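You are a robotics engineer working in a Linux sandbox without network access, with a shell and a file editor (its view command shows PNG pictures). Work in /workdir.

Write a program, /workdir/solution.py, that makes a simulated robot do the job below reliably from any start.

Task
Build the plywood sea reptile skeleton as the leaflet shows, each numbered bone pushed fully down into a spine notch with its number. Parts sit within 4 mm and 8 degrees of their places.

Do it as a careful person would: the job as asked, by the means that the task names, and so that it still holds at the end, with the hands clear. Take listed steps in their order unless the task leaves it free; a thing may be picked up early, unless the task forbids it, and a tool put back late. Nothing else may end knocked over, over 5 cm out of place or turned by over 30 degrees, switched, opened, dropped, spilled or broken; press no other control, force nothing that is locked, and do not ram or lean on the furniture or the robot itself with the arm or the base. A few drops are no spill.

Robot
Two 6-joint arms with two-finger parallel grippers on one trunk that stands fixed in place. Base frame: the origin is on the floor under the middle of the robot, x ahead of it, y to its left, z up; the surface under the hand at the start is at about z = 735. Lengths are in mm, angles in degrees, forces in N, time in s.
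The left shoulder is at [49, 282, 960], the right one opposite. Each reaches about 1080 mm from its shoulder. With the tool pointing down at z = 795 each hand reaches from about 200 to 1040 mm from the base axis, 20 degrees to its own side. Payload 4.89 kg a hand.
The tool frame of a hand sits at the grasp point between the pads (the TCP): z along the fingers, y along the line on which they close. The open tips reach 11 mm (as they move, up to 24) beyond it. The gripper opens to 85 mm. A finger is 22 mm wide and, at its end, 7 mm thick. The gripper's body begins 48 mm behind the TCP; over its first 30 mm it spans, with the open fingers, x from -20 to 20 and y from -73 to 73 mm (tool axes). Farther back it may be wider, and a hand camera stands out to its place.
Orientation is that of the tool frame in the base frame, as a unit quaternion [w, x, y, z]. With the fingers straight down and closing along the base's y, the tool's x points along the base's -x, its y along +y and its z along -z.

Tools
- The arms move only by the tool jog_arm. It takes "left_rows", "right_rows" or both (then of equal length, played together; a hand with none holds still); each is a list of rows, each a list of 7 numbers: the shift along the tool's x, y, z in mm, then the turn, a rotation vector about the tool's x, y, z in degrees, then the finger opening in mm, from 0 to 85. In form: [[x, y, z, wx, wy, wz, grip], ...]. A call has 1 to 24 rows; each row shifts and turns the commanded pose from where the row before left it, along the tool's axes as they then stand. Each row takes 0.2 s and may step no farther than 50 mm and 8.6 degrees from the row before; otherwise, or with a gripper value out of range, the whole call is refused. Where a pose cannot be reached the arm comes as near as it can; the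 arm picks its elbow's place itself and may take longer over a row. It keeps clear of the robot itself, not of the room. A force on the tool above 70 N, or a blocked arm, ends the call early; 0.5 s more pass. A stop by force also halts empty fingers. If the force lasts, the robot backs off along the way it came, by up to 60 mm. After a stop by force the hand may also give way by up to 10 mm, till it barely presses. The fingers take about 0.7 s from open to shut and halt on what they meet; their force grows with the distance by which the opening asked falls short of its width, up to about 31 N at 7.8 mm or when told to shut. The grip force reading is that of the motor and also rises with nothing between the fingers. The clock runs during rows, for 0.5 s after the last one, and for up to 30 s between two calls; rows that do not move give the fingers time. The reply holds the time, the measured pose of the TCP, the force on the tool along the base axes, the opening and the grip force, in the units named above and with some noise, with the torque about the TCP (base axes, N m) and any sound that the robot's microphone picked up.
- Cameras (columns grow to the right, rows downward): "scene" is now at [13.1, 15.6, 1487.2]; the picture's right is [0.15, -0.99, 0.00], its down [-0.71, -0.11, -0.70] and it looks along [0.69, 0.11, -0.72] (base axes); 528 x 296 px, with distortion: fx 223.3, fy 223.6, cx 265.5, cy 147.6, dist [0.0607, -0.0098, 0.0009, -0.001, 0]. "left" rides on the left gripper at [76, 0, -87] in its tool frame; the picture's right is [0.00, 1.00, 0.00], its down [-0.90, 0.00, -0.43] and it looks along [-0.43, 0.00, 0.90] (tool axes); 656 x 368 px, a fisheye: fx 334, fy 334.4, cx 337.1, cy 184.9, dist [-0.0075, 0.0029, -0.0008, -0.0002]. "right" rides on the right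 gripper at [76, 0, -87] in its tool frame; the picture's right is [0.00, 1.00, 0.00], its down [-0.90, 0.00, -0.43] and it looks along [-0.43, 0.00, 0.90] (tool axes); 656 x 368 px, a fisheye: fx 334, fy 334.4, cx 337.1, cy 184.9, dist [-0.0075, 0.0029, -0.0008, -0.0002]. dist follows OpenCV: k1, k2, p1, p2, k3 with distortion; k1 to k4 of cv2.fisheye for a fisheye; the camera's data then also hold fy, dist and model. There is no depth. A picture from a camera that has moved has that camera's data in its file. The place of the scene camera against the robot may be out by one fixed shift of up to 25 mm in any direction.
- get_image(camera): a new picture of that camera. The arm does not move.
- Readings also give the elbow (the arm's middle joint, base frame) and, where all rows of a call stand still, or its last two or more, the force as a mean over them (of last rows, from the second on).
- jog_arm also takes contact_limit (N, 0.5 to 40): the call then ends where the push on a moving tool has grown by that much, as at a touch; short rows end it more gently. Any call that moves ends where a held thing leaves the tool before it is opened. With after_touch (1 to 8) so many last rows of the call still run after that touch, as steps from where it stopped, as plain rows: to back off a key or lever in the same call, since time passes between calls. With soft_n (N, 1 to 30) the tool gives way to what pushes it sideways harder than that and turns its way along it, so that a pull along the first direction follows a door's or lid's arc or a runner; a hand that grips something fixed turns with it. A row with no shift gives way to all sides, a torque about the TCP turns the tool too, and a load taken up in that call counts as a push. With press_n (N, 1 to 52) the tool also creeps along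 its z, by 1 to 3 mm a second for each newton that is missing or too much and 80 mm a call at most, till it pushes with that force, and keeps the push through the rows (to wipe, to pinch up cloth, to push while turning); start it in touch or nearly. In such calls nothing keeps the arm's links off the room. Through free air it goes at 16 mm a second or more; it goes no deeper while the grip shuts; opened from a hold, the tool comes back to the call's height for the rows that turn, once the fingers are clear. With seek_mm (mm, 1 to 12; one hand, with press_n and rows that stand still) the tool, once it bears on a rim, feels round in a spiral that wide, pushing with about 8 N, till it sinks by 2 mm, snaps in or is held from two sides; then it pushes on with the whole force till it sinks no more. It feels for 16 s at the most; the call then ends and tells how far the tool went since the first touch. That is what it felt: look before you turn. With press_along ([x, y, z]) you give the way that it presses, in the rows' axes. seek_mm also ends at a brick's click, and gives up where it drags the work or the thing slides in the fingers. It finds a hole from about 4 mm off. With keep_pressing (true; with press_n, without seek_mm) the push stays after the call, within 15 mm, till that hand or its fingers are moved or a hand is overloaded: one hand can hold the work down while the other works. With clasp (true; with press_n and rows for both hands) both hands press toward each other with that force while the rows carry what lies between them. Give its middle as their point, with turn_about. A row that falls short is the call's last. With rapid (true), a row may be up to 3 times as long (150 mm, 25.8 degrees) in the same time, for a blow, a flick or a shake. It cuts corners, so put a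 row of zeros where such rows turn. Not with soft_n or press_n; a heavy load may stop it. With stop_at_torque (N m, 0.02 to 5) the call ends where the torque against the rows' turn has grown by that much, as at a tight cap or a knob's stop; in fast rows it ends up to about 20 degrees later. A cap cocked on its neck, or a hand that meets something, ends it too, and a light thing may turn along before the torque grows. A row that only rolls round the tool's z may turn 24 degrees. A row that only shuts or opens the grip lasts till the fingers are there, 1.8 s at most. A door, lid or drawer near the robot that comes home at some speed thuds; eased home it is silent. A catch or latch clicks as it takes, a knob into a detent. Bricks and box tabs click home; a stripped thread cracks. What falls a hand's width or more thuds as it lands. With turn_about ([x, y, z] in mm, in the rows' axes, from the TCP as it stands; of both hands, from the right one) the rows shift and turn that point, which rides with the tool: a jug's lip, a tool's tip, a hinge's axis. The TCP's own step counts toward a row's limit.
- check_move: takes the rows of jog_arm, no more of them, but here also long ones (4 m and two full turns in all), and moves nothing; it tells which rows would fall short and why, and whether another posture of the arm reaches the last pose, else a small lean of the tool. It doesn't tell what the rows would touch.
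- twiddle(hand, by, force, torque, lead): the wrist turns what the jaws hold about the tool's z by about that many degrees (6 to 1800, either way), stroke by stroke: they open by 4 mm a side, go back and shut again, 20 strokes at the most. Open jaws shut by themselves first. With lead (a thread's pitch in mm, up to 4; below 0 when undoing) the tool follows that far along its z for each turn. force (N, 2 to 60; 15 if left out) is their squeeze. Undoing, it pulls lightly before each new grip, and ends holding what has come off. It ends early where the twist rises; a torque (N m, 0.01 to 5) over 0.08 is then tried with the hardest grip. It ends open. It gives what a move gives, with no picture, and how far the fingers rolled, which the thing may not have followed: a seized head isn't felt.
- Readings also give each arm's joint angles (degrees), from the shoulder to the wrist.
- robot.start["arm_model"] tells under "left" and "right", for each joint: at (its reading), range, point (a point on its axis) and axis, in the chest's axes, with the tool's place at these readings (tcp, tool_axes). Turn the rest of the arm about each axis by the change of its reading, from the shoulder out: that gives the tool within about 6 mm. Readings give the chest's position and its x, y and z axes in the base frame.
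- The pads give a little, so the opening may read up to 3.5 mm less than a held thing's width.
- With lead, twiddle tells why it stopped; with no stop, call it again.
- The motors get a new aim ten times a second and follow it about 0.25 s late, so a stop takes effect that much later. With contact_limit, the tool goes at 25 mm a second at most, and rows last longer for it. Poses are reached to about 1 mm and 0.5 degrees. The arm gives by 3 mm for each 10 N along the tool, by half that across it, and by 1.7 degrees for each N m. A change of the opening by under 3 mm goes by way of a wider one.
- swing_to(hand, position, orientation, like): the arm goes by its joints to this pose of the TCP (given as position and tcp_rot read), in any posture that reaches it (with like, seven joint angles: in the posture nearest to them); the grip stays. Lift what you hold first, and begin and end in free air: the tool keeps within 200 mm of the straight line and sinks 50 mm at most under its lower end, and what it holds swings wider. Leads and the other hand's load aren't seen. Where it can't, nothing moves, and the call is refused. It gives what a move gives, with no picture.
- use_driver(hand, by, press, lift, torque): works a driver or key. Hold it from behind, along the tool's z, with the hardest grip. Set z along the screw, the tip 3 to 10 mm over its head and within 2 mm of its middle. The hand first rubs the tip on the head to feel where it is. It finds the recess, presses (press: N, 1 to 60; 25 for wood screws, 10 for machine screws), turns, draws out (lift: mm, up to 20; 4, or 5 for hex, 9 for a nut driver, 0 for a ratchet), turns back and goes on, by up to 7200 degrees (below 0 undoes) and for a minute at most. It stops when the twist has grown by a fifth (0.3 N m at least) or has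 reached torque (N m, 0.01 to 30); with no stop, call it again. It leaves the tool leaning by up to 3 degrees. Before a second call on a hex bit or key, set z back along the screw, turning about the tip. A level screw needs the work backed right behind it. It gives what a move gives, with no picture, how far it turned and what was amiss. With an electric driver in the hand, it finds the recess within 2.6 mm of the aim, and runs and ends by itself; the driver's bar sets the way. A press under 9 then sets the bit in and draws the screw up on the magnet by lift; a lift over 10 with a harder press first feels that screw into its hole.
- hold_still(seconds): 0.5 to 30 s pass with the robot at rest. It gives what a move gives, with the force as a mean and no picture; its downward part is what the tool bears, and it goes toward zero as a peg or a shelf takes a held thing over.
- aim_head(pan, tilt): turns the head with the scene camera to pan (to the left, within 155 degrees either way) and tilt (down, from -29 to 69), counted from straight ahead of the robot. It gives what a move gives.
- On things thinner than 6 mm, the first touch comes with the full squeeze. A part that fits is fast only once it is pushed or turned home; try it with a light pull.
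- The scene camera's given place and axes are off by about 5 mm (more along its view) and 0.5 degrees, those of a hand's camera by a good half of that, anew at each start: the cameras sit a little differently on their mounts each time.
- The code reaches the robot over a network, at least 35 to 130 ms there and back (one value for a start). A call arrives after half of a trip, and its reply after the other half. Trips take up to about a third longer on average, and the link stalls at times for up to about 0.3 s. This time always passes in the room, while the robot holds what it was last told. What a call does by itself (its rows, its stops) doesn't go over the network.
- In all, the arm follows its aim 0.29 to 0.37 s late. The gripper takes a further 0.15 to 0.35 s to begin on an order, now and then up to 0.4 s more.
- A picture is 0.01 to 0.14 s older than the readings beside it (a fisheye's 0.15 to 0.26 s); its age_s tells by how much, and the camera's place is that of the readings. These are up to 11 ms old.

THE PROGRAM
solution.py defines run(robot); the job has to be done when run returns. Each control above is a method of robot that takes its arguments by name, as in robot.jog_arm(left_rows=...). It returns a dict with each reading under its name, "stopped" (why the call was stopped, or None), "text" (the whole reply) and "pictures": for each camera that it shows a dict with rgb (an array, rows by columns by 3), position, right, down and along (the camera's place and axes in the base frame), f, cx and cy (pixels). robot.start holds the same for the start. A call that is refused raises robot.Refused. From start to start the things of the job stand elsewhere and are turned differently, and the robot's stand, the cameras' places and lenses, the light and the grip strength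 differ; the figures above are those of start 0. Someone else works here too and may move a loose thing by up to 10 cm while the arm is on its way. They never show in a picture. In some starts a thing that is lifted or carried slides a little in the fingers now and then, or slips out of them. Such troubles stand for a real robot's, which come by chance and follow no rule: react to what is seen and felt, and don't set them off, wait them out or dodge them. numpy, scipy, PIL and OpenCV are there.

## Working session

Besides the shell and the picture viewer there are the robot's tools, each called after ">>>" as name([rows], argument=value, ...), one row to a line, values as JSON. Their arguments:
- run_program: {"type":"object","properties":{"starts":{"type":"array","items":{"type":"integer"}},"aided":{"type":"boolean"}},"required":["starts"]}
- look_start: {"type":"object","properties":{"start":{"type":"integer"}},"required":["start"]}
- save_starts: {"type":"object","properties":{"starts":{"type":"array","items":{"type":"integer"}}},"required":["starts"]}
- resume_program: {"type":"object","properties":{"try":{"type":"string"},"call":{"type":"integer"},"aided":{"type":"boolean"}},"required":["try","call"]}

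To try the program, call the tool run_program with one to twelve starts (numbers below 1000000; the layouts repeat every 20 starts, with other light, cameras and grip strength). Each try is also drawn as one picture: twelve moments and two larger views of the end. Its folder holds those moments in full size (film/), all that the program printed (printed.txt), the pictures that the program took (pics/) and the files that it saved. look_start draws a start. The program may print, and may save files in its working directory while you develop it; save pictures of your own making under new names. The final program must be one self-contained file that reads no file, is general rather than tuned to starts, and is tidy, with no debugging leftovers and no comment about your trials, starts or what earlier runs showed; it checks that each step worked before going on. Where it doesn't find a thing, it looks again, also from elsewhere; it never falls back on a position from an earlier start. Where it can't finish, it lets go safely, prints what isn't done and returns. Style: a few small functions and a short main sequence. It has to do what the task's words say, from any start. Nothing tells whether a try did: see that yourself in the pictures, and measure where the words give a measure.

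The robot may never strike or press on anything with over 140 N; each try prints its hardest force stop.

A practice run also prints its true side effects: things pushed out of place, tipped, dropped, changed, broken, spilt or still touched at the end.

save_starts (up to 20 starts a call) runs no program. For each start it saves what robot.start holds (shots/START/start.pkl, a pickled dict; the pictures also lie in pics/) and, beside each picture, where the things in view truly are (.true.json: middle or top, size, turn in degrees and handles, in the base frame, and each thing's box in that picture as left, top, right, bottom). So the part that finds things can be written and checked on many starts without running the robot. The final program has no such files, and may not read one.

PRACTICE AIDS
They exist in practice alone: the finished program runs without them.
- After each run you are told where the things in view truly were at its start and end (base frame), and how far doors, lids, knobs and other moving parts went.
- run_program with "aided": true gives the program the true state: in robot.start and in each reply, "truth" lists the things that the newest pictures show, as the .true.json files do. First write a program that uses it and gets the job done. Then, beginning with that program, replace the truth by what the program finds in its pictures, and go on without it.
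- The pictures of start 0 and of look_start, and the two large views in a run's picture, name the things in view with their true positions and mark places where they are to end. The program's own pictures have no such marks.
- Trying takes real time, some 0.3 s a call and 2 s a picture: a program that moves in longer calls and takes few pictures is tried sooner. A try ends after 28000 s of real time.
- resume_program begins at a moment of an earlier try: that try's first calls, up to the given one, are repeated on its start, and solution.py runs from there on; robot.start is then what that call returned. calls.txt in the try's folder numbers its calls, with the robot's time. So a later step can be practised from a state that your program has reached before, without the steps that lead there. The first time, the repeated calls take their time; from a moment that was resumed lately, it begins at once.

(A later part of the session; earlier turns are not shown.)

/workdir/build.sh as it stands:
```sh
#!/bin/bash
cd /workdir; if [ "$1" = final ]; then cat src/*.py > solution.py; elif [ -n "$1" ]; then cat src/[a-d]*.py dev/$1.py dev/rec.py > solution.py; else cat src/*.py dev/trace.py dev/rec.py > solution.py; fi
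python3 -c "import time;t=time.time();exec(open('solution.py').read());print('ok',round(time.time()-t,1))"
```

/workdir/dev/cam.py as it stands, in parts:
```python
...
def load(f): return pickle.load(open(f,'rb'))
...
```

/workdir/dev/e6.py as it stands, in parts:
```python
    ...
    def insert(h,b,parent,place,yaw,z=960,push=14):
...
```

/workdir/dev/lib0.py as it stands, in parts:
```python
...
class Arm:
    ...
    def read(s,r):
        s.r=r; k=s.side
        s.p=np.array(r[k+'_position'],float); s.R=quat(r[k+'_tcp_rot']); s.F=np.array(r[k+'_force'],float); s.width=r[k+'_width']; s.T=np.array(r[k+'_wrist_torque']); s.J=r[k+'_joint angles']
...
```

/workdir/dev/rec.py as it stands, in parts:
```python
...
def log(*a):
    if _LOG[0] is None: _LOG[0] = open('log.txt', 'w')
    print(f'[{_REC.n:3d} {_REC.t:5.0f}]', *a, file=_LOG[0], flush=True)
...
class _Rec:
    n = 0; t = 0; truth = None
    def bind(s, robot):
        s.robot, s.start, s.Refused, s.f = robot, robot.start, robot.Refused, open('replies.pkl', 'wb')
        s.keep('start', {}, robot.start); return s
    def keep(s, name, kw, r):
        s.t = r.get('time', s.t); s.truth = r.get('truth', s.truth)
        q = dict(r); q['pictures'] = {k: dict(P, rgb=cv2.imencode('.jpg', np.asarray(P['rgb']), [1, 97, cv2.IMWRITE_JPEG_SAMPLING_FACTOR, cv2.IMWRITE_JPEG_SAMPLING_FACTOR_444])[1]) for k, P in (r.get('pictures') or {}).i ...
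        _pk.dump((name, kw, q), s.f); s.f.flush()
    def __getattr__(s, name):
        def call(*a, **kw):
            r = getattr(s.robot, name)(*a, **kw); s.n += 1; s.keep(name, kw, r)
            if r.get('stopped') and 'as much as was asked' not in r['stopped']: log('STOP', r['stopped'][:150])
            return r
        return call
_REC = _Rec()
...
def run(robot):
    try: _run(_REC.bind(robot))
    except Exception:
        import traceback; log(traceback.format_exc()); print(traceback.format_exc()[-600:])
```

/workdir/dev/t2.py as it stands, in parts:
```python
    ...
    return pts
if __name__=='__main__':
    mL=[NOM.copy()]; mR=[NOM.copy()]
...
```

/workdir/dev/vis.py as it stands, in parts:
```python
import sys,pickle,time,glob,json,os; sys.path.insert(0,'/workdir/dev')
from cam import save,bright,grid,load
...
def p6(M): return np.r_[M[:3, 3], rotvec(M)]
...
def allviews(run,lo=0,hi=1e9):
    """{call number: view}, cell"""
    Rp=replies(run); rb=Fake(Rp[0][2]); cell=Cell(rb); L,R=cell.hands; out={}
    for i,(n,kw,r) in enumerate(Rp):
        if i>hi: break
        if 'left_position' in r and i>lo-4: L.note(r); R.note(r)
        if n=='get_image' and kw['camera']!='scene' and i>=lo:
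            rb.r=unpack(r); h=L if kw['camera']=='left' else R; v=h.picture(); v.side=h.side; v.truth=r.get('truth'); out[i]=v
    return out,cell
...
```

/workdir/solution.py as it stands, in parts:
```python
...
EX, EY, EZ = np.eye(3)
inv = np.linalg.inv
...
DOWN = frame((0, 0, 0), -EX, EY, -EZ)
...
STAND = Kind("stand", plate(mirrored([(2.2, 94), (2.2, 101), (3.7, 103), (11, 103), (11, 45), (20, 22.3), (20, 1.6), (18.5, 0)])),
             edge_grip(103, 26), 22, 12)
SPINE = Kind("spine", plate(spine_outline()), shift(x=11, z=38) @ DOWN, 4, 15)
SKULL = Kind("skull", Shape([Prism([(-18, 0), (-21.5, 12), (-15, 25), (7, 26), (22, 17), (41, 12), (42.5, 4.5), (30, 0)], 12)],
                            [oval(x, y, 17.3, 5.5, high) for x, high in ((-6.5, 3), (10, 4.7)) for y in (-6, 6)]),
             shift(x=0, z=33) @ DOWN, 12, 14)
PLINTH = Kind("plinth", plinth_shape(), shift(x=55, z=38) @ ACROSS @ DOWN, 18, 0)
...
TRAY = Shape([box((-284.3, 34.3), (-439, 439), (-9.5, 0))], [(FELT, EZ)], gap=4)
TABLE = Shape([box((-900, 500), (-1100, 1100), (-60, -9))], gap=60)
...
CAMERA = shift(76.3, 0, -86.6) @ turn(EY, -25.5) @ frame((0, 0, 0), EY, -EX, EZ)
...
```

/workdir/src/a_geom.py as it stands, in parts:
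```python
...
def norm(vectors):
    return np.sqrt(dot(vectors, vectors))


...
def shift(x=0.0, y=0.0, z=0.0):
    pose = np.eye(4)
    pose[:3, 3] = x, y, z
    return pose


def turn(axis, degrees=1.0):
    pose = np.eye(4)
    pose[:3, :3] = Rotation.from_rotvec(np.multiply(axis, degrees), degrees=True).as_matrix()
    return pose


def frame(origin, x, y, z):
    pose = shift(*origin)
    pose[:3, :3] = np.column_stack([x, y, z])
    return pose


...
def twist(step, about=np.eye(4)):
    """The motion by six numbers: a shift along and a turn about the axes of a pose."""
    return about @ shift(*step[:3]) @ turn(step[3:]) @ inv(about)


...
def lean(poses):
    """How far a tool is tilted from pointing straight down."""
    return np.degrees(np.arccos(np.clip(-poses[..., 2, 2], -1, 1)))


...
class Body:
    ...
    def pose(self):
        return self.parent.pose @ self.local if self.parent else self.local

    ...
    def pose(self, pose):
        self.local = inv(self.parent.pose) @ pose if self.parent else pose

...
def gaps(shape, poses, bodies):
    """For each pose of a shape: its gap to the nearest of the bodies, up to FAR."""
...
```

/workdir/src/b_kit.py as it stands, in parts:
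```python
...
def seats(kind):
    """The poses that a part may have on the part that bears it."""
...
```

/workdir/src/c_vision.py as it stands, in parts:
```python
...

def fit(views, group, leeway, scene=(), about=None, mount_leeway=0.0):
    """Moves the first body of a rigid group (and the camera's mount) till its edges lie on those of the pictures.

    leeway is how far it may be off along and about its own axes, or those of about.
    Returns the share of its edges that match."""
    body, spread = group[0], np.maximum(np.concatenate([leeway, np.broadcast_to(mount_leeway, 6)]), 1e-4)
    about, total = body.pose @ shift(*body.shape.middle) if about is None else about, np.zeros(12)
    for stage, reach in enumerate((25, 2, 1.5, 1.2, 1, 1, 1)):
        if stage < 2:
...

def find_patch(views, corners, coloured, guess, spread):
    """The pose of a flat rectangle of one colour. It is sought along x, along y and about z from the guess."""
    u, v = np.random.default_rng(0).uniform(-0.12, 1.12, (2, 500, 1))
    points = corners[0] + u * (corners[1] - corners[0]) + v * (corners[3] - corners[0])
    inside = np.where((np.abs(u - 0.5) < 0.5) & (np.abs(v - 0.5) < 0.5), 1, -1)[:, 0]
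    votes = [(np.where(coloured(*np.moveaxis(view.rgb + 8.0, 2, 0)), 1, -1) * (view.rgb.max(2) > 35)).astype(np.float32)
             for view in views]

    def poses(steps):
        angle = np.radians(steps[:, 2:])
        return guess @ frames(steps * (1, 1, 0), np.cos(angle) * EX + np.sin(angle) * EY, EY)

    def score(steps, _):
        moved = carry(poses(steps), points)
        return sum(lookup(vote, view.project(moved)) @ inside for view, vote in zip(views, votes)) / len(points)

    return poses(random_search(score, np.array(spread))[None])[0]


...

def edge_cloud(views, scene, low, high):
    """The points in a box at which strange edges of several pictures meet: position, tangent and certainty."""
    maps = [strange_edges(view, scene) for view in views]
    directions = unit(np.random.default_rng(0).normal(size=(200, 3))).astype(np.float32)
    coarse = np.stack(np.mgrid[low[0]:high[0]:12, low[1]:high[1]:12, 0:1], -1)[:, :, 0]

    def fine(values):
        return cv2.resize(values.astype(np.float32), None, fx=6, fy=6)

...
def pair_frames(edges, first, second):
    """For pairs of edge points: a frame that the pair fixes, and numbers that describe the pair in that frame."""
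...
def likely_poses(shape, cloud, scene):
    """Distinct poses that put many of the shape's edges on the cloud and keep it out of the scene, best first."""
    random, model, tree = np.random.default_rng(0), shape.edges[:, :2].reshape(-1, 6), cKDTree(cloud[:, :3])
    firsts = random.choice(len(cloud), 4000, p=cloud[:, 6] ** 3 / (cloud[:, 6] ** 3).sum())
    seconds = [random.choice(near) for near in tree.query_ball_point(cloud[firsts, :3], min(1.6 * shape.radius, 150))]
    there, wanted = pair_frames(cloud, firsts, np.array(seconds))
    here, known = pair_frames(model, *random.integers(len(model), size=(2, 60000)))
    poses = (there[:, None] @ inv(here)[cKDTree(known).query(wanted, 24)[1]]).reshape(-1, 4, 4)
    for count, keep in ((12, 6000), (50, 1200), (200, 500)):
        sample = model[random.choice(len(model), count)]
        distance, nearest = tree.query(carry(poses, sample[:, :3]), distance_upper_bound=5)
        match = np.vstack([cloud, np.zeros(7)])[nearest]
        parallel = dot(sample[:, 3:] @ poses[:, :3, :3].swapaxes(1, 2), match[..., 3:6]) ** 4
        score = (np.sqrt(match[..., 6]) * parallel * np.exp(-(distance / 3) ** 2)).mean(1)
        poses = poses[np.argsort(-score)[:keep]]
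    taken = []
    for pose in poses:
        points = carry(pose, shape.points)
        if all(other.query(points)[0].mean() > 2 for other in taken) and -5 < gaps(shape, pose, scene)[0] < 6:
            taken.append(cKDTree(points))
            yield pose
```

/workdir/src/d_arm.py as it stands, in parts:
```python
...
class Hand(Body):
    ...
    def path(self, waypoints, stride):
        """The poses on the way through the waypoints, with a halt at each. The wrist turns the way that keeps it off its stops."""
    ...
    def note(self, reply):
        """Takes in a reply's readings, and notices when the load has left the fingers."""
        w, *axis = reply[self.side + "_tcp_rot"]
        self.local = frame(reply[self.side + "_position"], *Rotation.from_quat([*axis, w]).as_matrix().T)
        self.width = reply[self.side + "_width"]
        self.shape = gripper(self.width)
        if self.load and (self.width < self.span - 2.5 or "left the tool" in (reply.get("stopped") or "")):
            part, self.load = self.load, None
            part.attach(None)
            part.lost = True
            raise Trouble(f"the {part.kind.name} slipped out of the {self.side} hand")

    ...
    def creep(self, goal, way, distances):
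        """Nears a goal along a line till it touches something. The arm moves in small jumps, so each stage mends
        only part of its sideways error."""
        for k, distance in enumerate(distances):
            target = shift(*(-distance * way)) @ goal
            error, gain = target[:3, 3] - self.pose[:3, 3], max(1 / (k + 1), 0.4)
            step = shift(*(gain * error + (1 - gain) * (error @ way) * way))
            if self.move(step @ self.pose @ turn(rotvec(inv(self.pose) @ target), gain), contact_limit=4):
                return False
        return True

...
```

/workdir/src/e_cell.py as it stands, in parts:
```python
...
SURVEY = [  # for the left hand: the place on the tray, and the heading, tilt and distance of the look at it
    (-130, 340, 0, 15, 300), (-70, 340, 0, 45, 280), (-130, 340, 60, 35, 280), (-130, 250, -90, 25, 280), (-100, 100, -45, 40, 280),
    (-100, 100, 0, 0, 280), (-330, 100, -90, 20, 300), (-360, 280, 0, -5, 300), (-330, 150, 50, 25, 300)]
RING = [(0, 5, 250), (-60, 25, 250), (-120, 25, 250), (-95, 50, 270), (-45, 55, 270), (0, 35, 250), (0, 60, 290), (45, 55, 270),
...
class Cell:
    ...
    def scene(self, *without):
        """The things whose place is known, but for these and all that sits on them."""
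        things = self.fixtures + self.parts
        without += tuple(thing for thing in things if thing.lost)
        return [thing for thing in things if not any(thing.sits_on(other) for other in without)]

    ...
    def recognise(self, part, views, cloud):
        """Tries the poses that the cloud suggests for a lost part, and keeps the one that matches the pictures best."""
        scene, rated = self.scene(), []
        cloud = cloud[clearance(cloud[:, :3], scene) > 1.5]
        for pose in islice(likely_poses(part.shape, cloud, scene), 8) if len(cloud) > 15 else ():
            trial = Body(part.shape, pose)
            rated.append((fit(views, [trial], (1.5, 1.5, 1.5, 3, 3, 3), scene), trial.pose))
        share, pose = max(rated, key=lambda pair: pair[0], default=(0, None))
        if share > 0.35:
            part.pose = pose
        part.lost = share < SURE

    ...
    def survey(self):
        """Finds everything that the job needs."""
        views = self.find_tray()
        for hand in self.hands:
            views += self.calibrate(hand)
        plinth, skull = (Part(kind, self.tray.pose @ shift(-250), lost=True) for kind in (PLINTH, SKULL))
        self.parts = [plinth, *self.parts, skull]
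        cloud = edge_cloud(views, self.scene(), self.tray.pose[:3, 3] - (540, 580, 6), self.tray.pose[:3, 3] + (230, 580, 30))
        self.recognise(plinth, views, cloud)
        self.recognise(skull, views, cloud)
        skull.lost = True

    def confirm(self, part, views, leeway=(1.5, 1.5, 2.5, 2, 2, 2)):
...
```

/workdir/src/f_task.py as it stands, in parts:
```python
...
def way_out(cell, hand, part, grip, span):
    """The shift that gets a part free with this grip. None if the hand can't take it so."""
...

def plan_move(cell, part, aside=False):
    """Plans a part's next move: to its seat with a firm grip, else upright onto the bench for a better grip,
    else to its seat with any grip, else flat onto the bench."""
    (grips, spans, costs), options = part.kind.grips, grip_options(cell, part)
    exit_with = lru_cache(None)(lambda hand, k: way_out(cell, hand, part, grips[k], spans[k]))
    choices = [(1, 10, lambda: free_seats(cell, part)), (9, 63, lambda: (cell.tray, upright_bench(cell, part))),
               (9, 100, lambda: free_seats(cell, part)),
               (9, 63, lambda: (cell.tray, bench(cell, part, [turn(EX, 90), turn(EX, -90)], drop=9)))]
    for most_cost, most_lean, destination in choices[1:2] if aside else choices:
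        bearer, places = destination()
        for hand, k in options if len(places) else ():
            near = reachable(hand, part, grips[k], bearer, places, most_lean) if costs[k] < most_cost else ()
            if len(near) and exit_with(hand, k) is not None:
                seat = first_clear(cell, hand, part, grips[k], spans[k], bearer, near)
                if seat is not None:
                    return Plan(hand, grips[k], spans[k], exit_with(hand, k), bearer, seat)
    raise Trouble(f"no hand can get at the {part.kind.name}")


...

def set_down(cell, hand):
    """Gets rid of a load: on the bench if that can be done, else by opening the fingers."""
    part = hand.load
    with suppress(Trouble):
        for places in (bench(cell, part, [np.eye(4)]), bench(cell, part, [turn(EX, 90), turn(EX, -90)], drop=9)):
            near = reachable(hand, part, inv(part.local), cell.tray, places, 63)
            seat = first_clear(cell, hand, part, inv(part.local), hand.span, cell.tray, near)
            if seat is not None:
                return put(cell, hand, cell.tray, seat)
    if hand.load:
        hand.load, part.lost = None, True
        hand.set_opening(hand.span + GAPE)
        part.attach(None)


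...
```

```bash
cd /workdir; python3 - <<'E'
s=open('src/c_vision.py').read()
s=s.replace('''    firsts = random.choice(len(cloud), 4000, p=cloud[:, 6] ** 3 / (cloud[:, 6] ** 3).sum())
    seconds = [random.choice(near) for near in tree.query_ball_point(cloud[firsts, :3], min(1.6 * shape.radius, 150))]
    there, wanted = pair_frames(cloud, firsts, np.array(seconds))
''','''    drawn = random.choice(len(cloud), (4000, 100), p=cloud[:, 6] ** 2 / (cloud[:, 6] ** 2).sum())
    near = norm(cloud[drawn[:, 1:], :3] - cloud[drawn[:, :1], :3]) < min(1.6 * shape.radius, 150)
    there, wanted = pair_frames(cloud, drawn[:, 0], drawn[np.arange(len(drawn)), 1 + near.argmax(1)])
''')
open('src/c_vision.py','w').write(s)
s=open('src/e_cell.py').read()
s=s.replace('''    (-130, 340, 0, 15, 300), (-70, 340, 0, 45, 280), (-130, 340, 60, 35, 280), (-130, 250, -90, 25, 280), (-100, 100, -45, 40, 280),
    (-100, 100, 0, 0, 280), (-330, 100, -90, 20, 300), (-360, 280, 0, -5, 300), (-330, 150, 50, 25, 300)]''',
'''    (-130, 340, 0, 15, 300), (70, 350, 0, 20, 320), (50, 380, -35, 35, 300), (-70, 340, 0, 45, 280), (60, 330, 45, 35, 300),
    (-130, 340, 60, 35, 280), (-130, 250, -90, 25, 280), (-100, 100, -45, 40, 280), (-100, 100, 0, 0, 280),
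    (-330, 100, -90, 20, 300), (-360, 280, 0, -5, 300), (-330, 150, 50, 25, 300)]''')
s=s.replace("if share > 0.35:","if share > 0.42:")
s=s.replace('''        self.recognise(plinth, views, cloud)
        self.recognise(skull, views, cloud)
        skull.lost = True
''','''        self.recognise(plinth, views, cloud)
        self.recognise(skull, views, cloud)
''')
s=s.replace("likely_poses(part.shape, cloud, scene), 8)","likely_poses(part.shape, cloud, scene), 6)")
open('src/e_cell.py','w').write(s)
E
python3 - <<'E'
import json,glob
for n in (0,4):
    for f in sorted(glob.glob(f'/workdir/shots/{n}/pics/*.true.json'))[:3]:
        d=json.load(open(f)); print(f); print(json.dumps(d)[:700])
E
```

```text
/workdir/shots/0/pics/000_left.true.json
{"time_s": 0.0, "things": [{"name": "dark plinth", "centre": [687.0, 156.0, 756.0], "size": [220.0, 110.0, 25.0], "yaw": -97.0, "tilt": 0, "foot_top_z": [744.0, 769.0], "box": [178, 73, 364, 182]}, {"name": "forked stand", "centre": [854.0, 381.0, 795.0], "size": [40.0, 4.0, 103.0], "yaw": -90.0, "tilt": 0, "foot_top_z": [744.0, 847.0], "box": [420, 243, 448, 291]}, {"name": "forked stand", "centre": [854.0, 466.0, 795.0], "size": [40.0, 4.0, 103.0], "yaw": -90.0, "tilt": 0, "foot_top_z": [744.0, 847.0], "box": [479, 240, 525, 289]}, {"name": "long spine", "centre": [853.0, 87.0, 788.0], "size": [402.0, 4.0, 89.0], "yaw": -90.0, "tilt": 0, "foot_top_z": [744.0, 833.0], "box": [117, 233, 378,
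/workdir/shots/0/pics/000_right.true.json
{"time_s": 0.0, "things": [{"name": "dark plinth", "centre": [687.0, 156.0, 756.0], "size": [220.0, 110.0, 25.0], "yaw": -97.0, "tilt": 0, "foot_top_z": [744.0, 769.0], "box": [496, 184, 615, 264]}, {"name": "forked stand", "centre": [854.0, 381.0, 795.0], "size": [40.0, 4.0, 103.0], "yaw": -90.0, "tilt": 0, "foot_top_z": [744.0, 847.0], "box": [598, 276, 646, 328]}, {"name": "forked stand", "centre": [854.0, 466.0, 795.0], "size": [40.0, 4.0, 103.0], "yaw": -90.0, "tilt": 0, "foot_top_z": [744.0, 847.0], "box": [621, 270, 667, 322]}, {"name": "long spine", "centre": [853.0, 87.0, 788.0], "size": [402.0, 4.0, 89.0], "yaw": -90.0, "tilt": 0, "foot_top_z": [744.0, 833.0], "box": [387, 282, 609
/workdir/shots/0/pics/000_scene.true.json
{"time_s": 0.0, "things": [{"name": "dark plinth", "centre": [687.0, 156.0, 756.0], "size": [220.0, 110.0, 25.0], "yaw": -97.0, "tilt": 0, "foot_top_z": [744.0, 769.0], "box": [235, 138, 287, 165]}, {"name": "forked stand", "centre": [854.0, 381.0, 795.0], "size": [40.0, 4.0, 103.0], "yaw": -90.0, "tilt": 0, "foot_top_z": [744.0, 847.0], "box": [217, 106, 226, 122]}, {"name": "forked stand", "centre": [854.0, 466.0, 795.0], "size": [40.0, 4.0, 103.0], "yaw": -90.0, "tilt": 0, "foot_top_z": [744.0, 847.0], "box": [199, 105, 210, 121]}, {"name": "long spine", "centre": [853.0, 87.0, 788.0], "size": [402.0, 4.0, 89.0], "yaw": -90.0, "tilt": 0, "foot_top_z": [744.0, 833.0], "box": [239, 110, 322
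/workdir/shots/4/pics/000_left.true.json
{"time_s": 0.0, "things": [{"name": "dark plinth", "centre": [623.0, 137.0, 756.0], "size": [220.0, 110.0, 25.0], "yaw": -143.0, "tilt": 0, "foot_top_z": [744.0, 769.0], "box": [177, 52, 346, 231]}, {"name": "forked stand", "centre": [903.0, 315.0, 795.0], "size": [40.0, 4.0, 103.0], "yaw": -90.0, "tilt": 0, "foot_top_z": [744.0, 847.0], "box": [376, 313, 408, 363]}, {"name": "forked stand", "centre": [904.0, 400.0, 795.0], "size": [40.0, 4.0, 103.0], "yaw": -90.0, "tilt": 0, "foot_top_z": [744.0, 847.0], "box": [424, 309, 465, 360]}, {"name": "long spine", "centre": [901.0, 21.0, 788.0], "size": [402.0, 4.0, 89.0], "yaw": -90.0, "tilt": 0, "foot_top_z": [744.0, 833.0], "box": [118, 290, 333
/workdir/shots/4/pics/000_right.true.json
{"time_s": 0.0, "things": [{"name": "dark plinth", "centre": [623.0, 137.0, 756.0], "size": [220.0, 110.0, 25.0], "yaw": -143.0, "tilt": 0, "foot_top_z": [744.0, 769.0], "box": [569, 100, 642, 257]}, {"name": "forked stand", "centre": [903.0, 315.0, 795.0], "size": [40.0, 4.0, 103.0], "yaw": -90.0, "tilt": 0, "foot_top_z": [744.0, 847.0], "box": [600, 297, 652, 357]}, {"name": "forked stand", "centre": [904.0, 400.0, 795.0], "size": [40.0, 4.0, 103.0], "yaw": -90.0, "tilt": 0, "foot_top_z": [744.0, 847.0], "box": [622, 288, 674, 348]}, {"name": "long spine", "centre": [901.0, 21.0, 788.0], "size": [402.0, 4.0, 89.0], "yaw": -90.0, "tilt": 0, "foot_top_z": [744.0, 833.0], "box": [391, 331, 49
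/workdir/shots/4/pics/000_scene.true.json
{"time_s": 0.0, "things": [{"name": "dark plinth", "centre": [623.0, 137.0, 756.0], "size": [220.0, 110.0, 25.0], "yaw": -143.0, "tilt": 0, "foot_top_z": [744.0, 769.0], "box": [222, 144, 259, 178]}, {"name": "forked stand", "centre": [903.0, 315.0, 795.0], "size": [40.0, 4.0, 103.0], "yaw": -90.0, "tilt": 0, "foot_top_z": [744.0, 847.0], "box": [212, 118, 217, 126]}, {"name": "forked stand", "centre": [904.0, 400.0, 795.0], "size": [40.0, 4.0, 103.0], "yaw": -90.0, "tilt": 0, "foot_top_z": [744.0, 847.0], "box": [198, 116, 206, 126]}, {"name": "long spine", "centre": [901.0, 21.0, 788.0], "size": [402.0, 4.0, 89.0], "yaw": -90.0, "tilt": 0, "foot_top_z": [744.0, 833.0], "box": [229, 116, 29
```

```bash
cd /workdir/dev; cat > fake.py <<'E'
import sys; sys.path.insert(0,'/workdir/dev')
import vis; from vis import *
G=vis.__dict__
def layout(n):
    T={}
    for f in glob.glob(f'/workdir/shots/{n}/pics/*.true.json'):
        for t in json.load(open(f))['things']: T[(t['name'],tuple(t['centre']))]=t
    T=list(T.values()); st=sorted([t for t in T if 'stand' in t['name']],key=lambda t:t['centre'][1]); sp=[t for t in T if 'spine' in t['name']][0]
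    d=np.subtract(st[-1]['centre'],sp['centre']); yaw=np.degrees(np.arctan2(-d[0],d[1]))
    tray=shift(*sp['centre'][:2],744)@turn(EZ,yaw)@shift(0,-7)
    pl=[t for t in T if 'plinth' in t['name']][0]; P=shift(*pl['centre'][:2],pl['centre'][2]-12.3)@turn(EZ,pl['yaw'])
    sk=[t for t in T if 'skull' in t['name']]
    return tray,P,sk
class FakeRobot:
    class Refused(Exception): pass
    def __init__(s,n):
        s.start=pickle.load(open(f'/workdir/shots/{n}/start.pkl','rb')); s.t=0; s.pics=0; s.calls=0; s.state={}
        for side in ('left','right'):
            w,*a=s.start[side+'_tcp_rot']; s.state[side]=[frame(s.start[side+'_position'],*Rotation.from_quat([*a,w]).as_matrix().T),85]
    def reply(s):
        r={'stopped':None,'time':s.t}; s.calls+=1
        for side,(M,w) in s.state.items():
            q=Rotation.from_matrix(M[:3,:3]).as_quat(); r[side+'_position']=M[:3,3].copy(); r[side+'_tcp_rot']=[q[3],*q[:3]]; r[side+'_width']=w; r[side+'_force']=[0,0,0]
        return r
    def hold_still(s,seconds): s.t+=seconds; return s.reply()
    def jog_arm(s,left_rows=None,right_rows=None,**kw):
        side,rows=('left',left_rows) if left_rows else ('right',right_rows); st=s.state[side]; assert len(rows)<=24
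        for r in rows:
            assert norm(np.array(r[:3]))<=50 and norm(np.array(r[3:6]))<=8.6 and 0<=r[6]<=85,r
            st[0]=st[0]@twist(np.array(r[:6])); st[1]=r[6] or s.span; s.t+=max(0.2,norm(np.array(r[:3]))/25*('contact_limit' in kw))
        s.t+=0.6; return s.reply()
def setup(n,seed=0):
    rb=FakeRobot(n); tray,P,sk=layout(n); rng=np.random.default_rng(n+100*seed)
    def picture(h): rb.pics+=1; return None
    Hand.picture=picture; G['fit']=lambda *a,**k:0.7
    it=iter([tray,tray@shift(70+rng.uniform(0,20),rng.uniform(-60,60),-9)@turn(EZ,rng.uniform(-5,5))]); G['find_patch']=lambda *a:next(it)
    G['edge_cloud']=lambda *a:None
    def recognise(c,part,views,cloud):
        if part.kind is PLINTH: part.pose=P
        else:
            while 1:
                x,y=rng.uniform(-480,200),rng.uniform(-500,-80); on=-284<x<34 and y>-439
                part.pose=tray@shift(x,y,0 if on else -9)@turn(EZ,rng.uniform(0,360))@(np.eye(4) if rng.random()<.75 else shift(z=6)@turn(EX,90*rng.choice([-1,1])))
                if gaps(part.shape,part.pose,[t for t in c.scene() if t.shape not in (TRAY,TABLE)])[0]>15 and gaps(part.shape,part.pose,[c.tray])[0]>-1 and 300<part.pose[0,3]<950: break
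            print('  skull',p6(inv(tray)@part.pose))
        part.lost=False
    Cell.recognise=recognise
    pm=G.setdefault('_pm',G['plan_move'])
    def plan(cell,part,*a,**k):
        t=time.time(); p=pm(cell,part,*a,**k); rb.span=p.span
        rb.log.append(f"{part.kind.name[:5]}:{p.hand.side[0]}{'*' if p.bearer is cell.tray and part.kind is not PLINTH else ''}{lean(part.pose@p.grip):.0f}({time.time()-t:.0f}s)"); return p
    G['plan_move']=plan; rb.log=[]
    return rb
if __name__=='__main__':
    for n in map(int,sys.argv[1:]):
        t=time.time(); rb=setup(n); print(n,p6(rb and layout(n)[0])); run(rb); print('  ',' '.join(rb.log)); print('   sim',round(rb.t),'pics',rb.pics,'calls',rb.calls,'cpu',round(time.time()-t))
E
../py fake.py 3
```

```text
3 [746.06 -40.   744.     0.     0.     0.45]
  skull [-371.38 -191.48   -9.      0.      0.     40.92]
The skeleton is built.
   plint:l0(0s) stand:l0(1s) stand:l0(0s) spine:r0(2s) rib 5:r0(1s) rib 5:r0(0s) rib 6:r0(1s) rib 3:r0(0s) rib 3:l0(0s) rib 4:r0(1s) rib 4:r0(0s) flipp:l0(1s) flipp:l0(0s) tail :r0(0s) tail :l0(0s) neck :r0(0s) neck :l0(0s) neck :l0(0s) skull:r0(0s)
   sim 704 pics 211 calls 620 cpu 22
```

```bash
cd /workdir; cat > dev/trace.py <<'E'


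# ======================= dev only: tracing
def _name(b):
    if hasattr(b, 'kind'): return b.kind.name
    return 'tray' if b.shape is TRAY else next((k.name + '?' for k in (NECK, FLIPPERS, RIB3, RIB4, RIB5, RIB6, TAIL, STAND, SPINE, SKULL, PLINTH) if k.shape is b.shape), 'thing')
_fit = fit
def fit(views, group, leeway, *a, **k):
    before = group[0].pose; t = _time.process_time()
    share = _fit(views, group, leeway, *a, **k); b = group[0]
    more = ''
    if getattr(b, 'parent', None) is not None and isinstance(b.parent, Hand): more = f'slid {p6(b.parent.grip @ b.local)}' if b.parent.grip is not None else ''
    elif getattr(b, 'placed', False): more = f'offseat {min((p6(inv(s) @ b.local) for s in seats(b.kind)), key=norm)}'
    if 'mount_leeway' in k: more = f'mount {p6(inv(CAMERA) @ views[0].mount[0])}'
    log(f'   fit {_name(b)} v{len(views)} {share:.2f} d{p6(inv(before) @ b.pose)} {more} ({_time.process_time() - t:.1f}s)')
    return share
def _wrap(owner, name, before=None, after=None):
    f = owner[name] if isinstance(owner, dict) else getattr(owner, name)
    def g(*a, **k):
        t = _time.process_time()
        if before: log(before(*a, **k))
        try: r = f(*a, **k)
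        except Trouble as e:
            if not hasattr(e, 'told'): e.told = True; log('TROUBLE in', name, ':', e)
            raise
        if after: log(after(r, *a, **k), f'({_time.process_time() - t:.1f}s)')
        return r
    if isinstance(owner, dict): owner[name] = g
    else: setattr(owner, name, g)
_G = globals()
_wrap(_G, 'plan_move', lambda cell, part, *a: f'PLAN {part.kind.name} #{cell.parts.index(part)} try {part.tries} at {p6(part.pose)}',
      lambda p, cell, part, *a: f'  plan {p.hand.side} grip {p6(p.grip)} span {p.span:.1f} lean {lean(part.pose @ p.grip):.0f} out {p.way_out[:3, 3]} to {_name(p.bearer)} {p6(p.seat)}')
_wrap(_G, 'pick', None, lambda r, cell, part, plan: f'  picked width {plan.hand.width}')
_wrap(_G, 'put', lambda cell, hand, bearer, seat: f'  put on {_name(bearer)} at {p6(bearer.pose)}', lambda r, *a: '  put done')
_wrap(_G, 'lower', None, lambda r, cell, hand, bearer, seat, w: f'  lower {r} off {p6(inv(bearer.pose @ seat) @ hand.load.pose)} watchers {len(w)}')
_wrap(_G, 'set_down', lambda cell, hand: f'SET DOWN {hand.load.kind.name}')
_wrap(_G, 'edge_cloud', None, lambda r, v, s, lo, hi: f'  cloud {len(r)} from {len(v)} views about {(lo + hi) / 2}')
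_wrap(Cell, 'locate', lambda cell, part: f'LOCATE {part.kind.name} near {part.middle}', lambda r, cell, part: f'  located {p6(part.pose)}')
_wrap(Cell, 'inspect', lambda cell: 'INSPECT', lambda r, cell: f'  inspected; placed {sum(p.placed for p in cell.parts)}')
_wrap(Cell, 'survey', None, lambda r, cell: f'surveyed tray {p6(cell.tray.pose)} leaflet {p6(inv(cell.tray.pose) @ cell.fixtures[-1].pose)} plinth {cell.parts[0].lost} {p6(cell.parts[0].pose)} skull {cell.parts[-1].lost} {p6(cell.parts[-1].pose)}')
_wrap(Cell, 'travel')
_wrap(Hand, 'creep', None, lambda r, h, goal, way, ds: f'    creep {r} to {ds[-1]:.1f}: off {(h.pose - goal)[:3, 3]} F {_REC.last.get(h.side + "_force")}')
_take_step = take_step
def take_step(cell):
    _pk.dump(dict(call=_REC.n, tray=cell.tray.pose, leaflet=cell.fixtures[-1].pose, mounts=[h.mount[0] for h in cell.hands],
                  parts=[(p.pose, cell.parts.index(p.parent) if p.parent in cell.parts else 'tray' if p.parent is cell.tray else None, p.lost, p.placed, p.tries) for p in cell.parts]),
             open('states.pkl', 'ab'))
    return _take_step(cell)
E
sed -i "s/s.t = r.get('time', s.t); s.truth/s.last = r if 'left_force' in r else s.last; s.t = r.get('time', s.t); s.truth/; s/n = 0; t = 0; truth = None/n = 0; t = 0; truth = None; last = {}/" dev/rec.py; ./build.sh; cd dev; T=560 ../py fake.py 0 1 2 4 5 6 7 8 9 10 11 12 13 14 15 16 17 18 19 2>&1 | cut -c1-420
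```

```text
ok 0.8
0 [852.98  80.   744.     0.     0.    -0.15]
  skull [-468.76 -158.43   -9.      0.      0.    -31.41]
The skeleton is built.
   plint:l0(0s) stand:l0(1s) stand:l0(0s) spine:l0(4s) rib 5:r0(1s) rib 5:r0(1s) rib 6:r0(1s) rib 3:r0(0s) rib 3:l0(0s) rib 4:r0(1s) rib 4:r0(0s) flipp:l0(1s) flipp:l0(0s) tail :r0(0s) tail :l0(0s) neck :r0(0s) neck :l0(0s) neck :l0(0s) skull:l0(0s)
   sim 699 pics 211 calls 615 cpu 23
1 [752.96  73.   744.     0.     0.    -0.3 ]
  skull [ 165.08 -369.03   -3.    -27.48 -111.87  111.87]
Not in place: skull
   plint:l0(0s) stand:l0(0s) stand:l0(0s) spine:l0(2s) rib 5:r0(1s) rib 5:r0(1s) rib 6:r0(1s) rib 3:r0(0s) rib 3:l0(0s) rib 4:r0(0s) rib 4:r0(0s) flipp:l0(0s) flipp:l0(0s) tail :r0(0s) tail :l0(0s) neck :r0(0s) neck :l0(0s) neck :l0(0s) skull:r*0(0s) skull:r*0(3s) skull:r*0(3s) skull:r*0(3s) skull:r*15(3s) skull:r*0(3s) skull:r*0(4s) skull:l*0(4s) skull:l*0(2s)
   sim 849 pics 257 calls 791 cpu 48
2 [737.  44. 744.   0.   0.   0.]
  skull [-417.5  -247.96   -9.     -0.     -0.    -97.72]
The skeleton is built.
   plint:l0(0s) stand:l0(1s) stand:l0(0s) spine:r0(8s) rib 5:r0(3s) rib 5:r0(1s) rib 6:r0(2s) rib 3:r0(0s) rib 3:l0(1s) rib 4:r0(1s) rib 4:r0(1s) flipp:l0(1s) flipp:l0(1s) tail :r0(0s) tail :l0(0s) neck :r0(0s) neck :l0(0s) neck :l0(0s) skull:r0(0s)
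   sim 704 pics 209 calls 617 cpu 39
4 [900.94  14.   744.     0.     0.    -0.45]
  skull [-425.03 -244.91   -3.     41.36  101.19  101.19]
The skeleton is built.
   plint:l0(0s) stand:l0(1s) stand:l0(0s) spine:l0(4s) rib 5:r0(1s) rib 5:r0(1s) rib 6:r0(1s) rib 3:r0(1s) rib 3:l0(1s) rib 4:r0(1s) rib 4:r0(1s) flipp:l0(1s) flipp:l0(1s) tail :r0(0s) tail :l0(0s) neck :r0(0s) neck :l0(0s) neck :l0(0s) skull:r0(0s)
   sim 686 pics 211 calls 613 cpu 29
5 [807. -51. 744.   0.   0.   0.]
  skull [-285.66 -477.35   -9.      0.      0.    138.01]
The skeleton is built.
   plint:r0(0s) stand:l0(1s) stand:l0(0s) spine:r0(8s) rib 5:r0(2s) rib 5:r0(1s) rib 6:r0(1s) rib 3:r0(0s) rib 3:l0(0s) rib 4:r0(1s) rib 4:r0(1s) flipp:l0(1s) flipp:l0(1s) tail :r0(0s) tail :l0(0s) neck :r0(0s) neck :l0(0s) neck :l0(0s) skull:r0(0s)
   sim 703 pics 211 calls 621 cpu 37
6 [720.43  77.02 744.     0.     0.    -4.7 ]
  skull [-255.62 -214.43    0.      0.      0.     44.27]
Trouble: the right hand finds no clear way
  skull [  98.13 -496.26   -3.     89.85   -6.     -6.  ]
  skull [-385.03 -315.34   -9.     -0.     -0.   -148.73]
  skull [ 179.93 -384.09   -9.      0.      0.    -37.88]
  skull [ 128.41 -474.9    -3.     71.14   66.3    66.3 ]
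  skull [-182.94 -497.77   -3.     58.24  -84.2   -84.2 ]
  skull [-377.55 -394.18   -9.      0.      0.    -57.11]
  skull [-336.64 -311.14   -3.     89.95   -3.52   -3.52]
  skull [-209.65 -278.95    0.      0.      0.     71.49]
  skull [-266.74 -171.81    6.    -80.28   48.32  -48.32]
  skull [ 168.55 -332.11   -9.      0.      0.     66.91]
  skull [-403.29 -175.84   -9.      0.      0.    102.71]
  skull [-354.29  -95.72   -9.      0.      0.     42.51]
  skull [-361.97  -81.69   -3.    -18.55  117.61 -117.61]
  skull [-102.91 -467.     -3.    -31.72  108.86 -108.86]
  skull [ -10.54 -415.2     6.    -76.39   56.81  -56.81]
  skull [  74.36 -314.89   -9.      0.      0.    125.37]
  skull [ 144.62 -372.93   -9.      0.      0.     41.91]
  skull [-114.47 -123.43    0.      0.      0.    -68.76]
  skull [ 158.44 -474.21   -3.    -10.29  122.25 -122.25]
  skull [  32.58 -403.5     0.      0.      0.    -46.39]
  skull [  93.08 -433.82   -9.      0.      0.     71.71]
  skull [-275.4  -232.05    0.      0.      0.     42.14]
  skull [  67.64 -353.96   -3.    -40.08  102.28 -102.28]
  skull [-373.78 -475.82   -3.    -14.94 -119.71  119.71]
  skull [ 168.14 -352.41   -3.    -40.19 -102.19  102.19]
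  skull [-368.64 -430.54   -9.      0.      0.    150.8 ]
  skull [-355.24 -194.93   -9.      0.      0.    172.95]
  skull [ -62.89 -151.74    0.     -0.     -0.    -97.49]
  skull [ -18.96 -132.41    0.      0.      0.    146.45]
  skull [  -0.22 -387.01    6.     24.73  113.72  113.72]
  skull [-397.41 -231.01   -9.      0.      0.    113.4 ]
  skull [-215.9  -214.42    0.      0.      0.      3.39]
  skull [ 134.29 -384.91   -3.      7.99  123.45  123.45]
  skull [  39.57 -478.74   -9.      0.      0.     75.77]
  skull [-308.34 -400.65   -9.      0.      0.     81.53]
  skull [-324.61  -87.51   -9.      0.      0.    171.55]
  skull [-282.75 -192.92    6.    -65.86  -74.37   74.37]
  skull [ -99.09 -167.35    0.     -0.     -0.   -143.79]
  skull [-211.57 -160.07    6.     77.72  -54.08  -54.08]
  skull [ 146.15 -336.2    -3.     88.1    21.63   21.63]
  skull [-237.1  -246.33    6.    -84.14   37.75  -37.75]
  skull [ 105.15 -330.47   -9.     -0.     -0.   -158.55]
  skull [-406.99 -104.89   -9.      0.      0.     54.21]
  skull [-189.11 -171.75    6.     75.31  -58.93  -58.93]
  skull [-260.98 -461.67   -9.      0.      0.    -83.04]
  skull [ -31.56 -493.46   -9.      0.      0.     66.71]
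  skull [  87.53 -374.06   -3.     88.05  -21.93  -21.93]
  skull [-311.36 -106.57   -9.      0.      0.     63.8 ]
  skull [-112.01 -494.27   -9.      0.      0.     80.88]
  skull [-362.87 -190.22   -9.     -0.     -0.   -179.68]
Trouble: the skull is nowhere to be seen
Not in place: skull
   skull:r*0(0s) plint:l0(0s) stand:l0(1s) stand:l0(0s) spine:r0(8s) rib 5:r0(3s) rib 5:r0(2s) rib 6:r0(2s) rib 3:r0(0s) rib 3:l0(0s) rib 4:r0(1s) rib 4:r0(1s) flipp:l0(1s) flipp:l0(1s) tail :r0(0s) tail :l0(0s) neck :r0(0s) neck :l0(0s) neck :l0(0s) skull:r*0(0s) skull:r0(0s)
   sim 2058 pics 672 calls 1598 cpu 105
7 [785.09 -75.   744.     0.     0.     0.76]
  skull [-326.86 -373.93   -9.      0.      0.    -45.52]
The skeleton is built.
   plint:r0(0s) stand:l0(2s) stand:l0(0s) spine:r0(10s) rib 5:r0(3s) rib 5:r0(2s) rib 6:r0(1s) rib 3:r0(1s) rib 3:l0(1s) rib 4:r0(1s) rib 4:r0(1s) flipp:l0(1s) flipp:l0(1s) tail :r0(0s) tail :l0(0s) neck :r0(0s) neck :l0(0s) neck :l0(0s) skull:r0(0s)
   sim 705 pics 211 calls 621 cpu 44
8 [905.  99. 744.   0.   0.   0.]
  skull [-226.53 -455.08   -9.      0.      0.    172.43]
The skeleton is built.
   plint:l0(0s) stand:l0(1s) stand:l0(0s) spine:l0(4s) rib 5:r0(1s) rib 5:r0(1s) rib 6:r0(1s) rib 3:r0(1s) rib 3:l0(0s) rib 4:r0(0s) rib 4:r0(0s) flipp:l0(0s) flipp:l0(1s) tail :r*0(0s) tail :l0(0s) tail :l0(0s) neck :r0(0s) neck :l0(0s) neck :l0(0s) skull:r0(0s)
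   sim 716 pics 217 calls 634 cpu 27
9 [726.26 120.   744.     0.     0.     2.12]
  skull [-418.98 -344.54   -9.     -0.     -0.   -141.86]
The skeleton is built.
   plint:l0(0s) stand:l0(1s) stand:l0(1s) spine:l0(2s) rib 5:r0(1s) rib 5:r0(1s) rib 6:r0(1s) rib 3:r0(0s) rib 3:l0(0s) rib 4:r0(0s) rib 4:r0(1s) flipp:l0(0s) flipp:l0(0s) tail :r0(0s) tail :l0(0s) neck :r0(0s) neck :l0(0s) neck :l0(0s) skull:l0(0s)
   sim 713 pics 209 calls 618 cpu 24
10 [785.07  76.   744.     0.     0.     0.6 ]
  skull [-378.49 -284.62   -9.      0.      0.     48.93]
The skeleton is built.
   plint:l0(0s) stand:l0(0s) stand:l0(0s) spine:l0(2s) rib 5:r0(1s) rib 5:r0(1s) rib 6:r0(1s) rib 3:r0(0s) rib 3:l0(0s) rib 4:r0(0s) rib 4:r0(0s) flipp:l0(0s) flipp:l0(0s) tail :r0(0s) tail :l0(0s) neck :r0(0s) neck :l0(0s) neck :l0(0s) skull:r0(0s)
   sim 699 pics 211 calls 616 cpu 22
11 [741.  18. 744.   0.   0.   0.]
  skull [-391.75 -101.7    -9.     -0.     -0.   -136.12]
The skeleton is built.
   plint:l0(0s) stand:l0(0s) stand:l0(0s) spine:r0(2s) rib 5:r0(1s) rib 5:r0(1s) rib 6:r0(1s) rib 3:r0(0s) rib 3:l0(0s) rib 4:r0(0s) rib 4:r0(1s) flipp:l0(1s) flipp:l0(1s) tail :r0(1s) tail :l0(0s) neck :r0(0s) neck :l0(0s) neck :l0(0s) skull:r0(0s)
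   sim 705 pics 211 calls 619 cpu 24
12 [756.98  48.   744.     0.     0.    -0.15]
  skull [-358.08 -353.05   -9.      0.      0.     82.99]
The skeleton is built.
   plint:r0(0s) stand:l0(1s) stand:l0(0s) spine:r0(4s) rib 5:r0(1s) rib 5:r0(1s) rib 6:r0(1s) rib 3:r0(1s) rib 3:l0(0s) rib 4:r0(0s) rib 4:r0(0s) flipp:l0(1s) flipp:l0(1s) tail :r0(0s) tail :l0(0s) neck :r0(0s) neck :l0(0s) neck :l0(0s) skull:r0(0s)
   sim 709 pics 211 calls 619 cpu 28
13 [847.98   4.   744.     0.     0.    -0.15]
  skull [-302.22 -467.58   -9.      0.      0.    -19.27]
The skeleton is built.
   plint:l0(0s) stand:l0(2s) stand:l0(0s) spine:r0(8s) rib 5:r0(3s) rib 5:r0(1s) rib 6:r0(3s) rib 3:r0(1s) rib 3:l0(1s) rib 4:r0(1s) rib 4:r0(1s) flipp:l0(1s) flipp:l0(1s) tail :r0(0s) tail :l0(0s) neck :r0(1s) neck :l0(0s) neck :l0(0s) skull:r0(0s)
   sim 702 pics 211 calls 618 cpu 40
14 [752.07 101.   744.     0.     0.     0.6 ]
  skull [-162.33 -259.57    0.     -0.     -0.    -91.32]
The skeleton is built.
   skull:r*0(0s) plint:l0(0s) stand:l0(1s) stand:l0(0s) spine:l0(8s) rib 5:r0(1s) rib 5:r0(2s) rib 6:r0(1s) rib 3:r0(0s) rib 3:l0(0s) rib 4:r0(1s) rib 4:r0(1s) flipp:l0(1s) flipp:l0(1s) tail :r0(0s) tail :l0(0s) neck :r0(0s) neck :l0(0s) neck :l0(0s) skull:l0(0s)
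   sim 724 pics 217 calls 638 cpu 35
15 [798.06 -70.   744.     0.     0.     0.45]
  skull [-449.51 -259.93   -9.      0.      0.     52.65]
```

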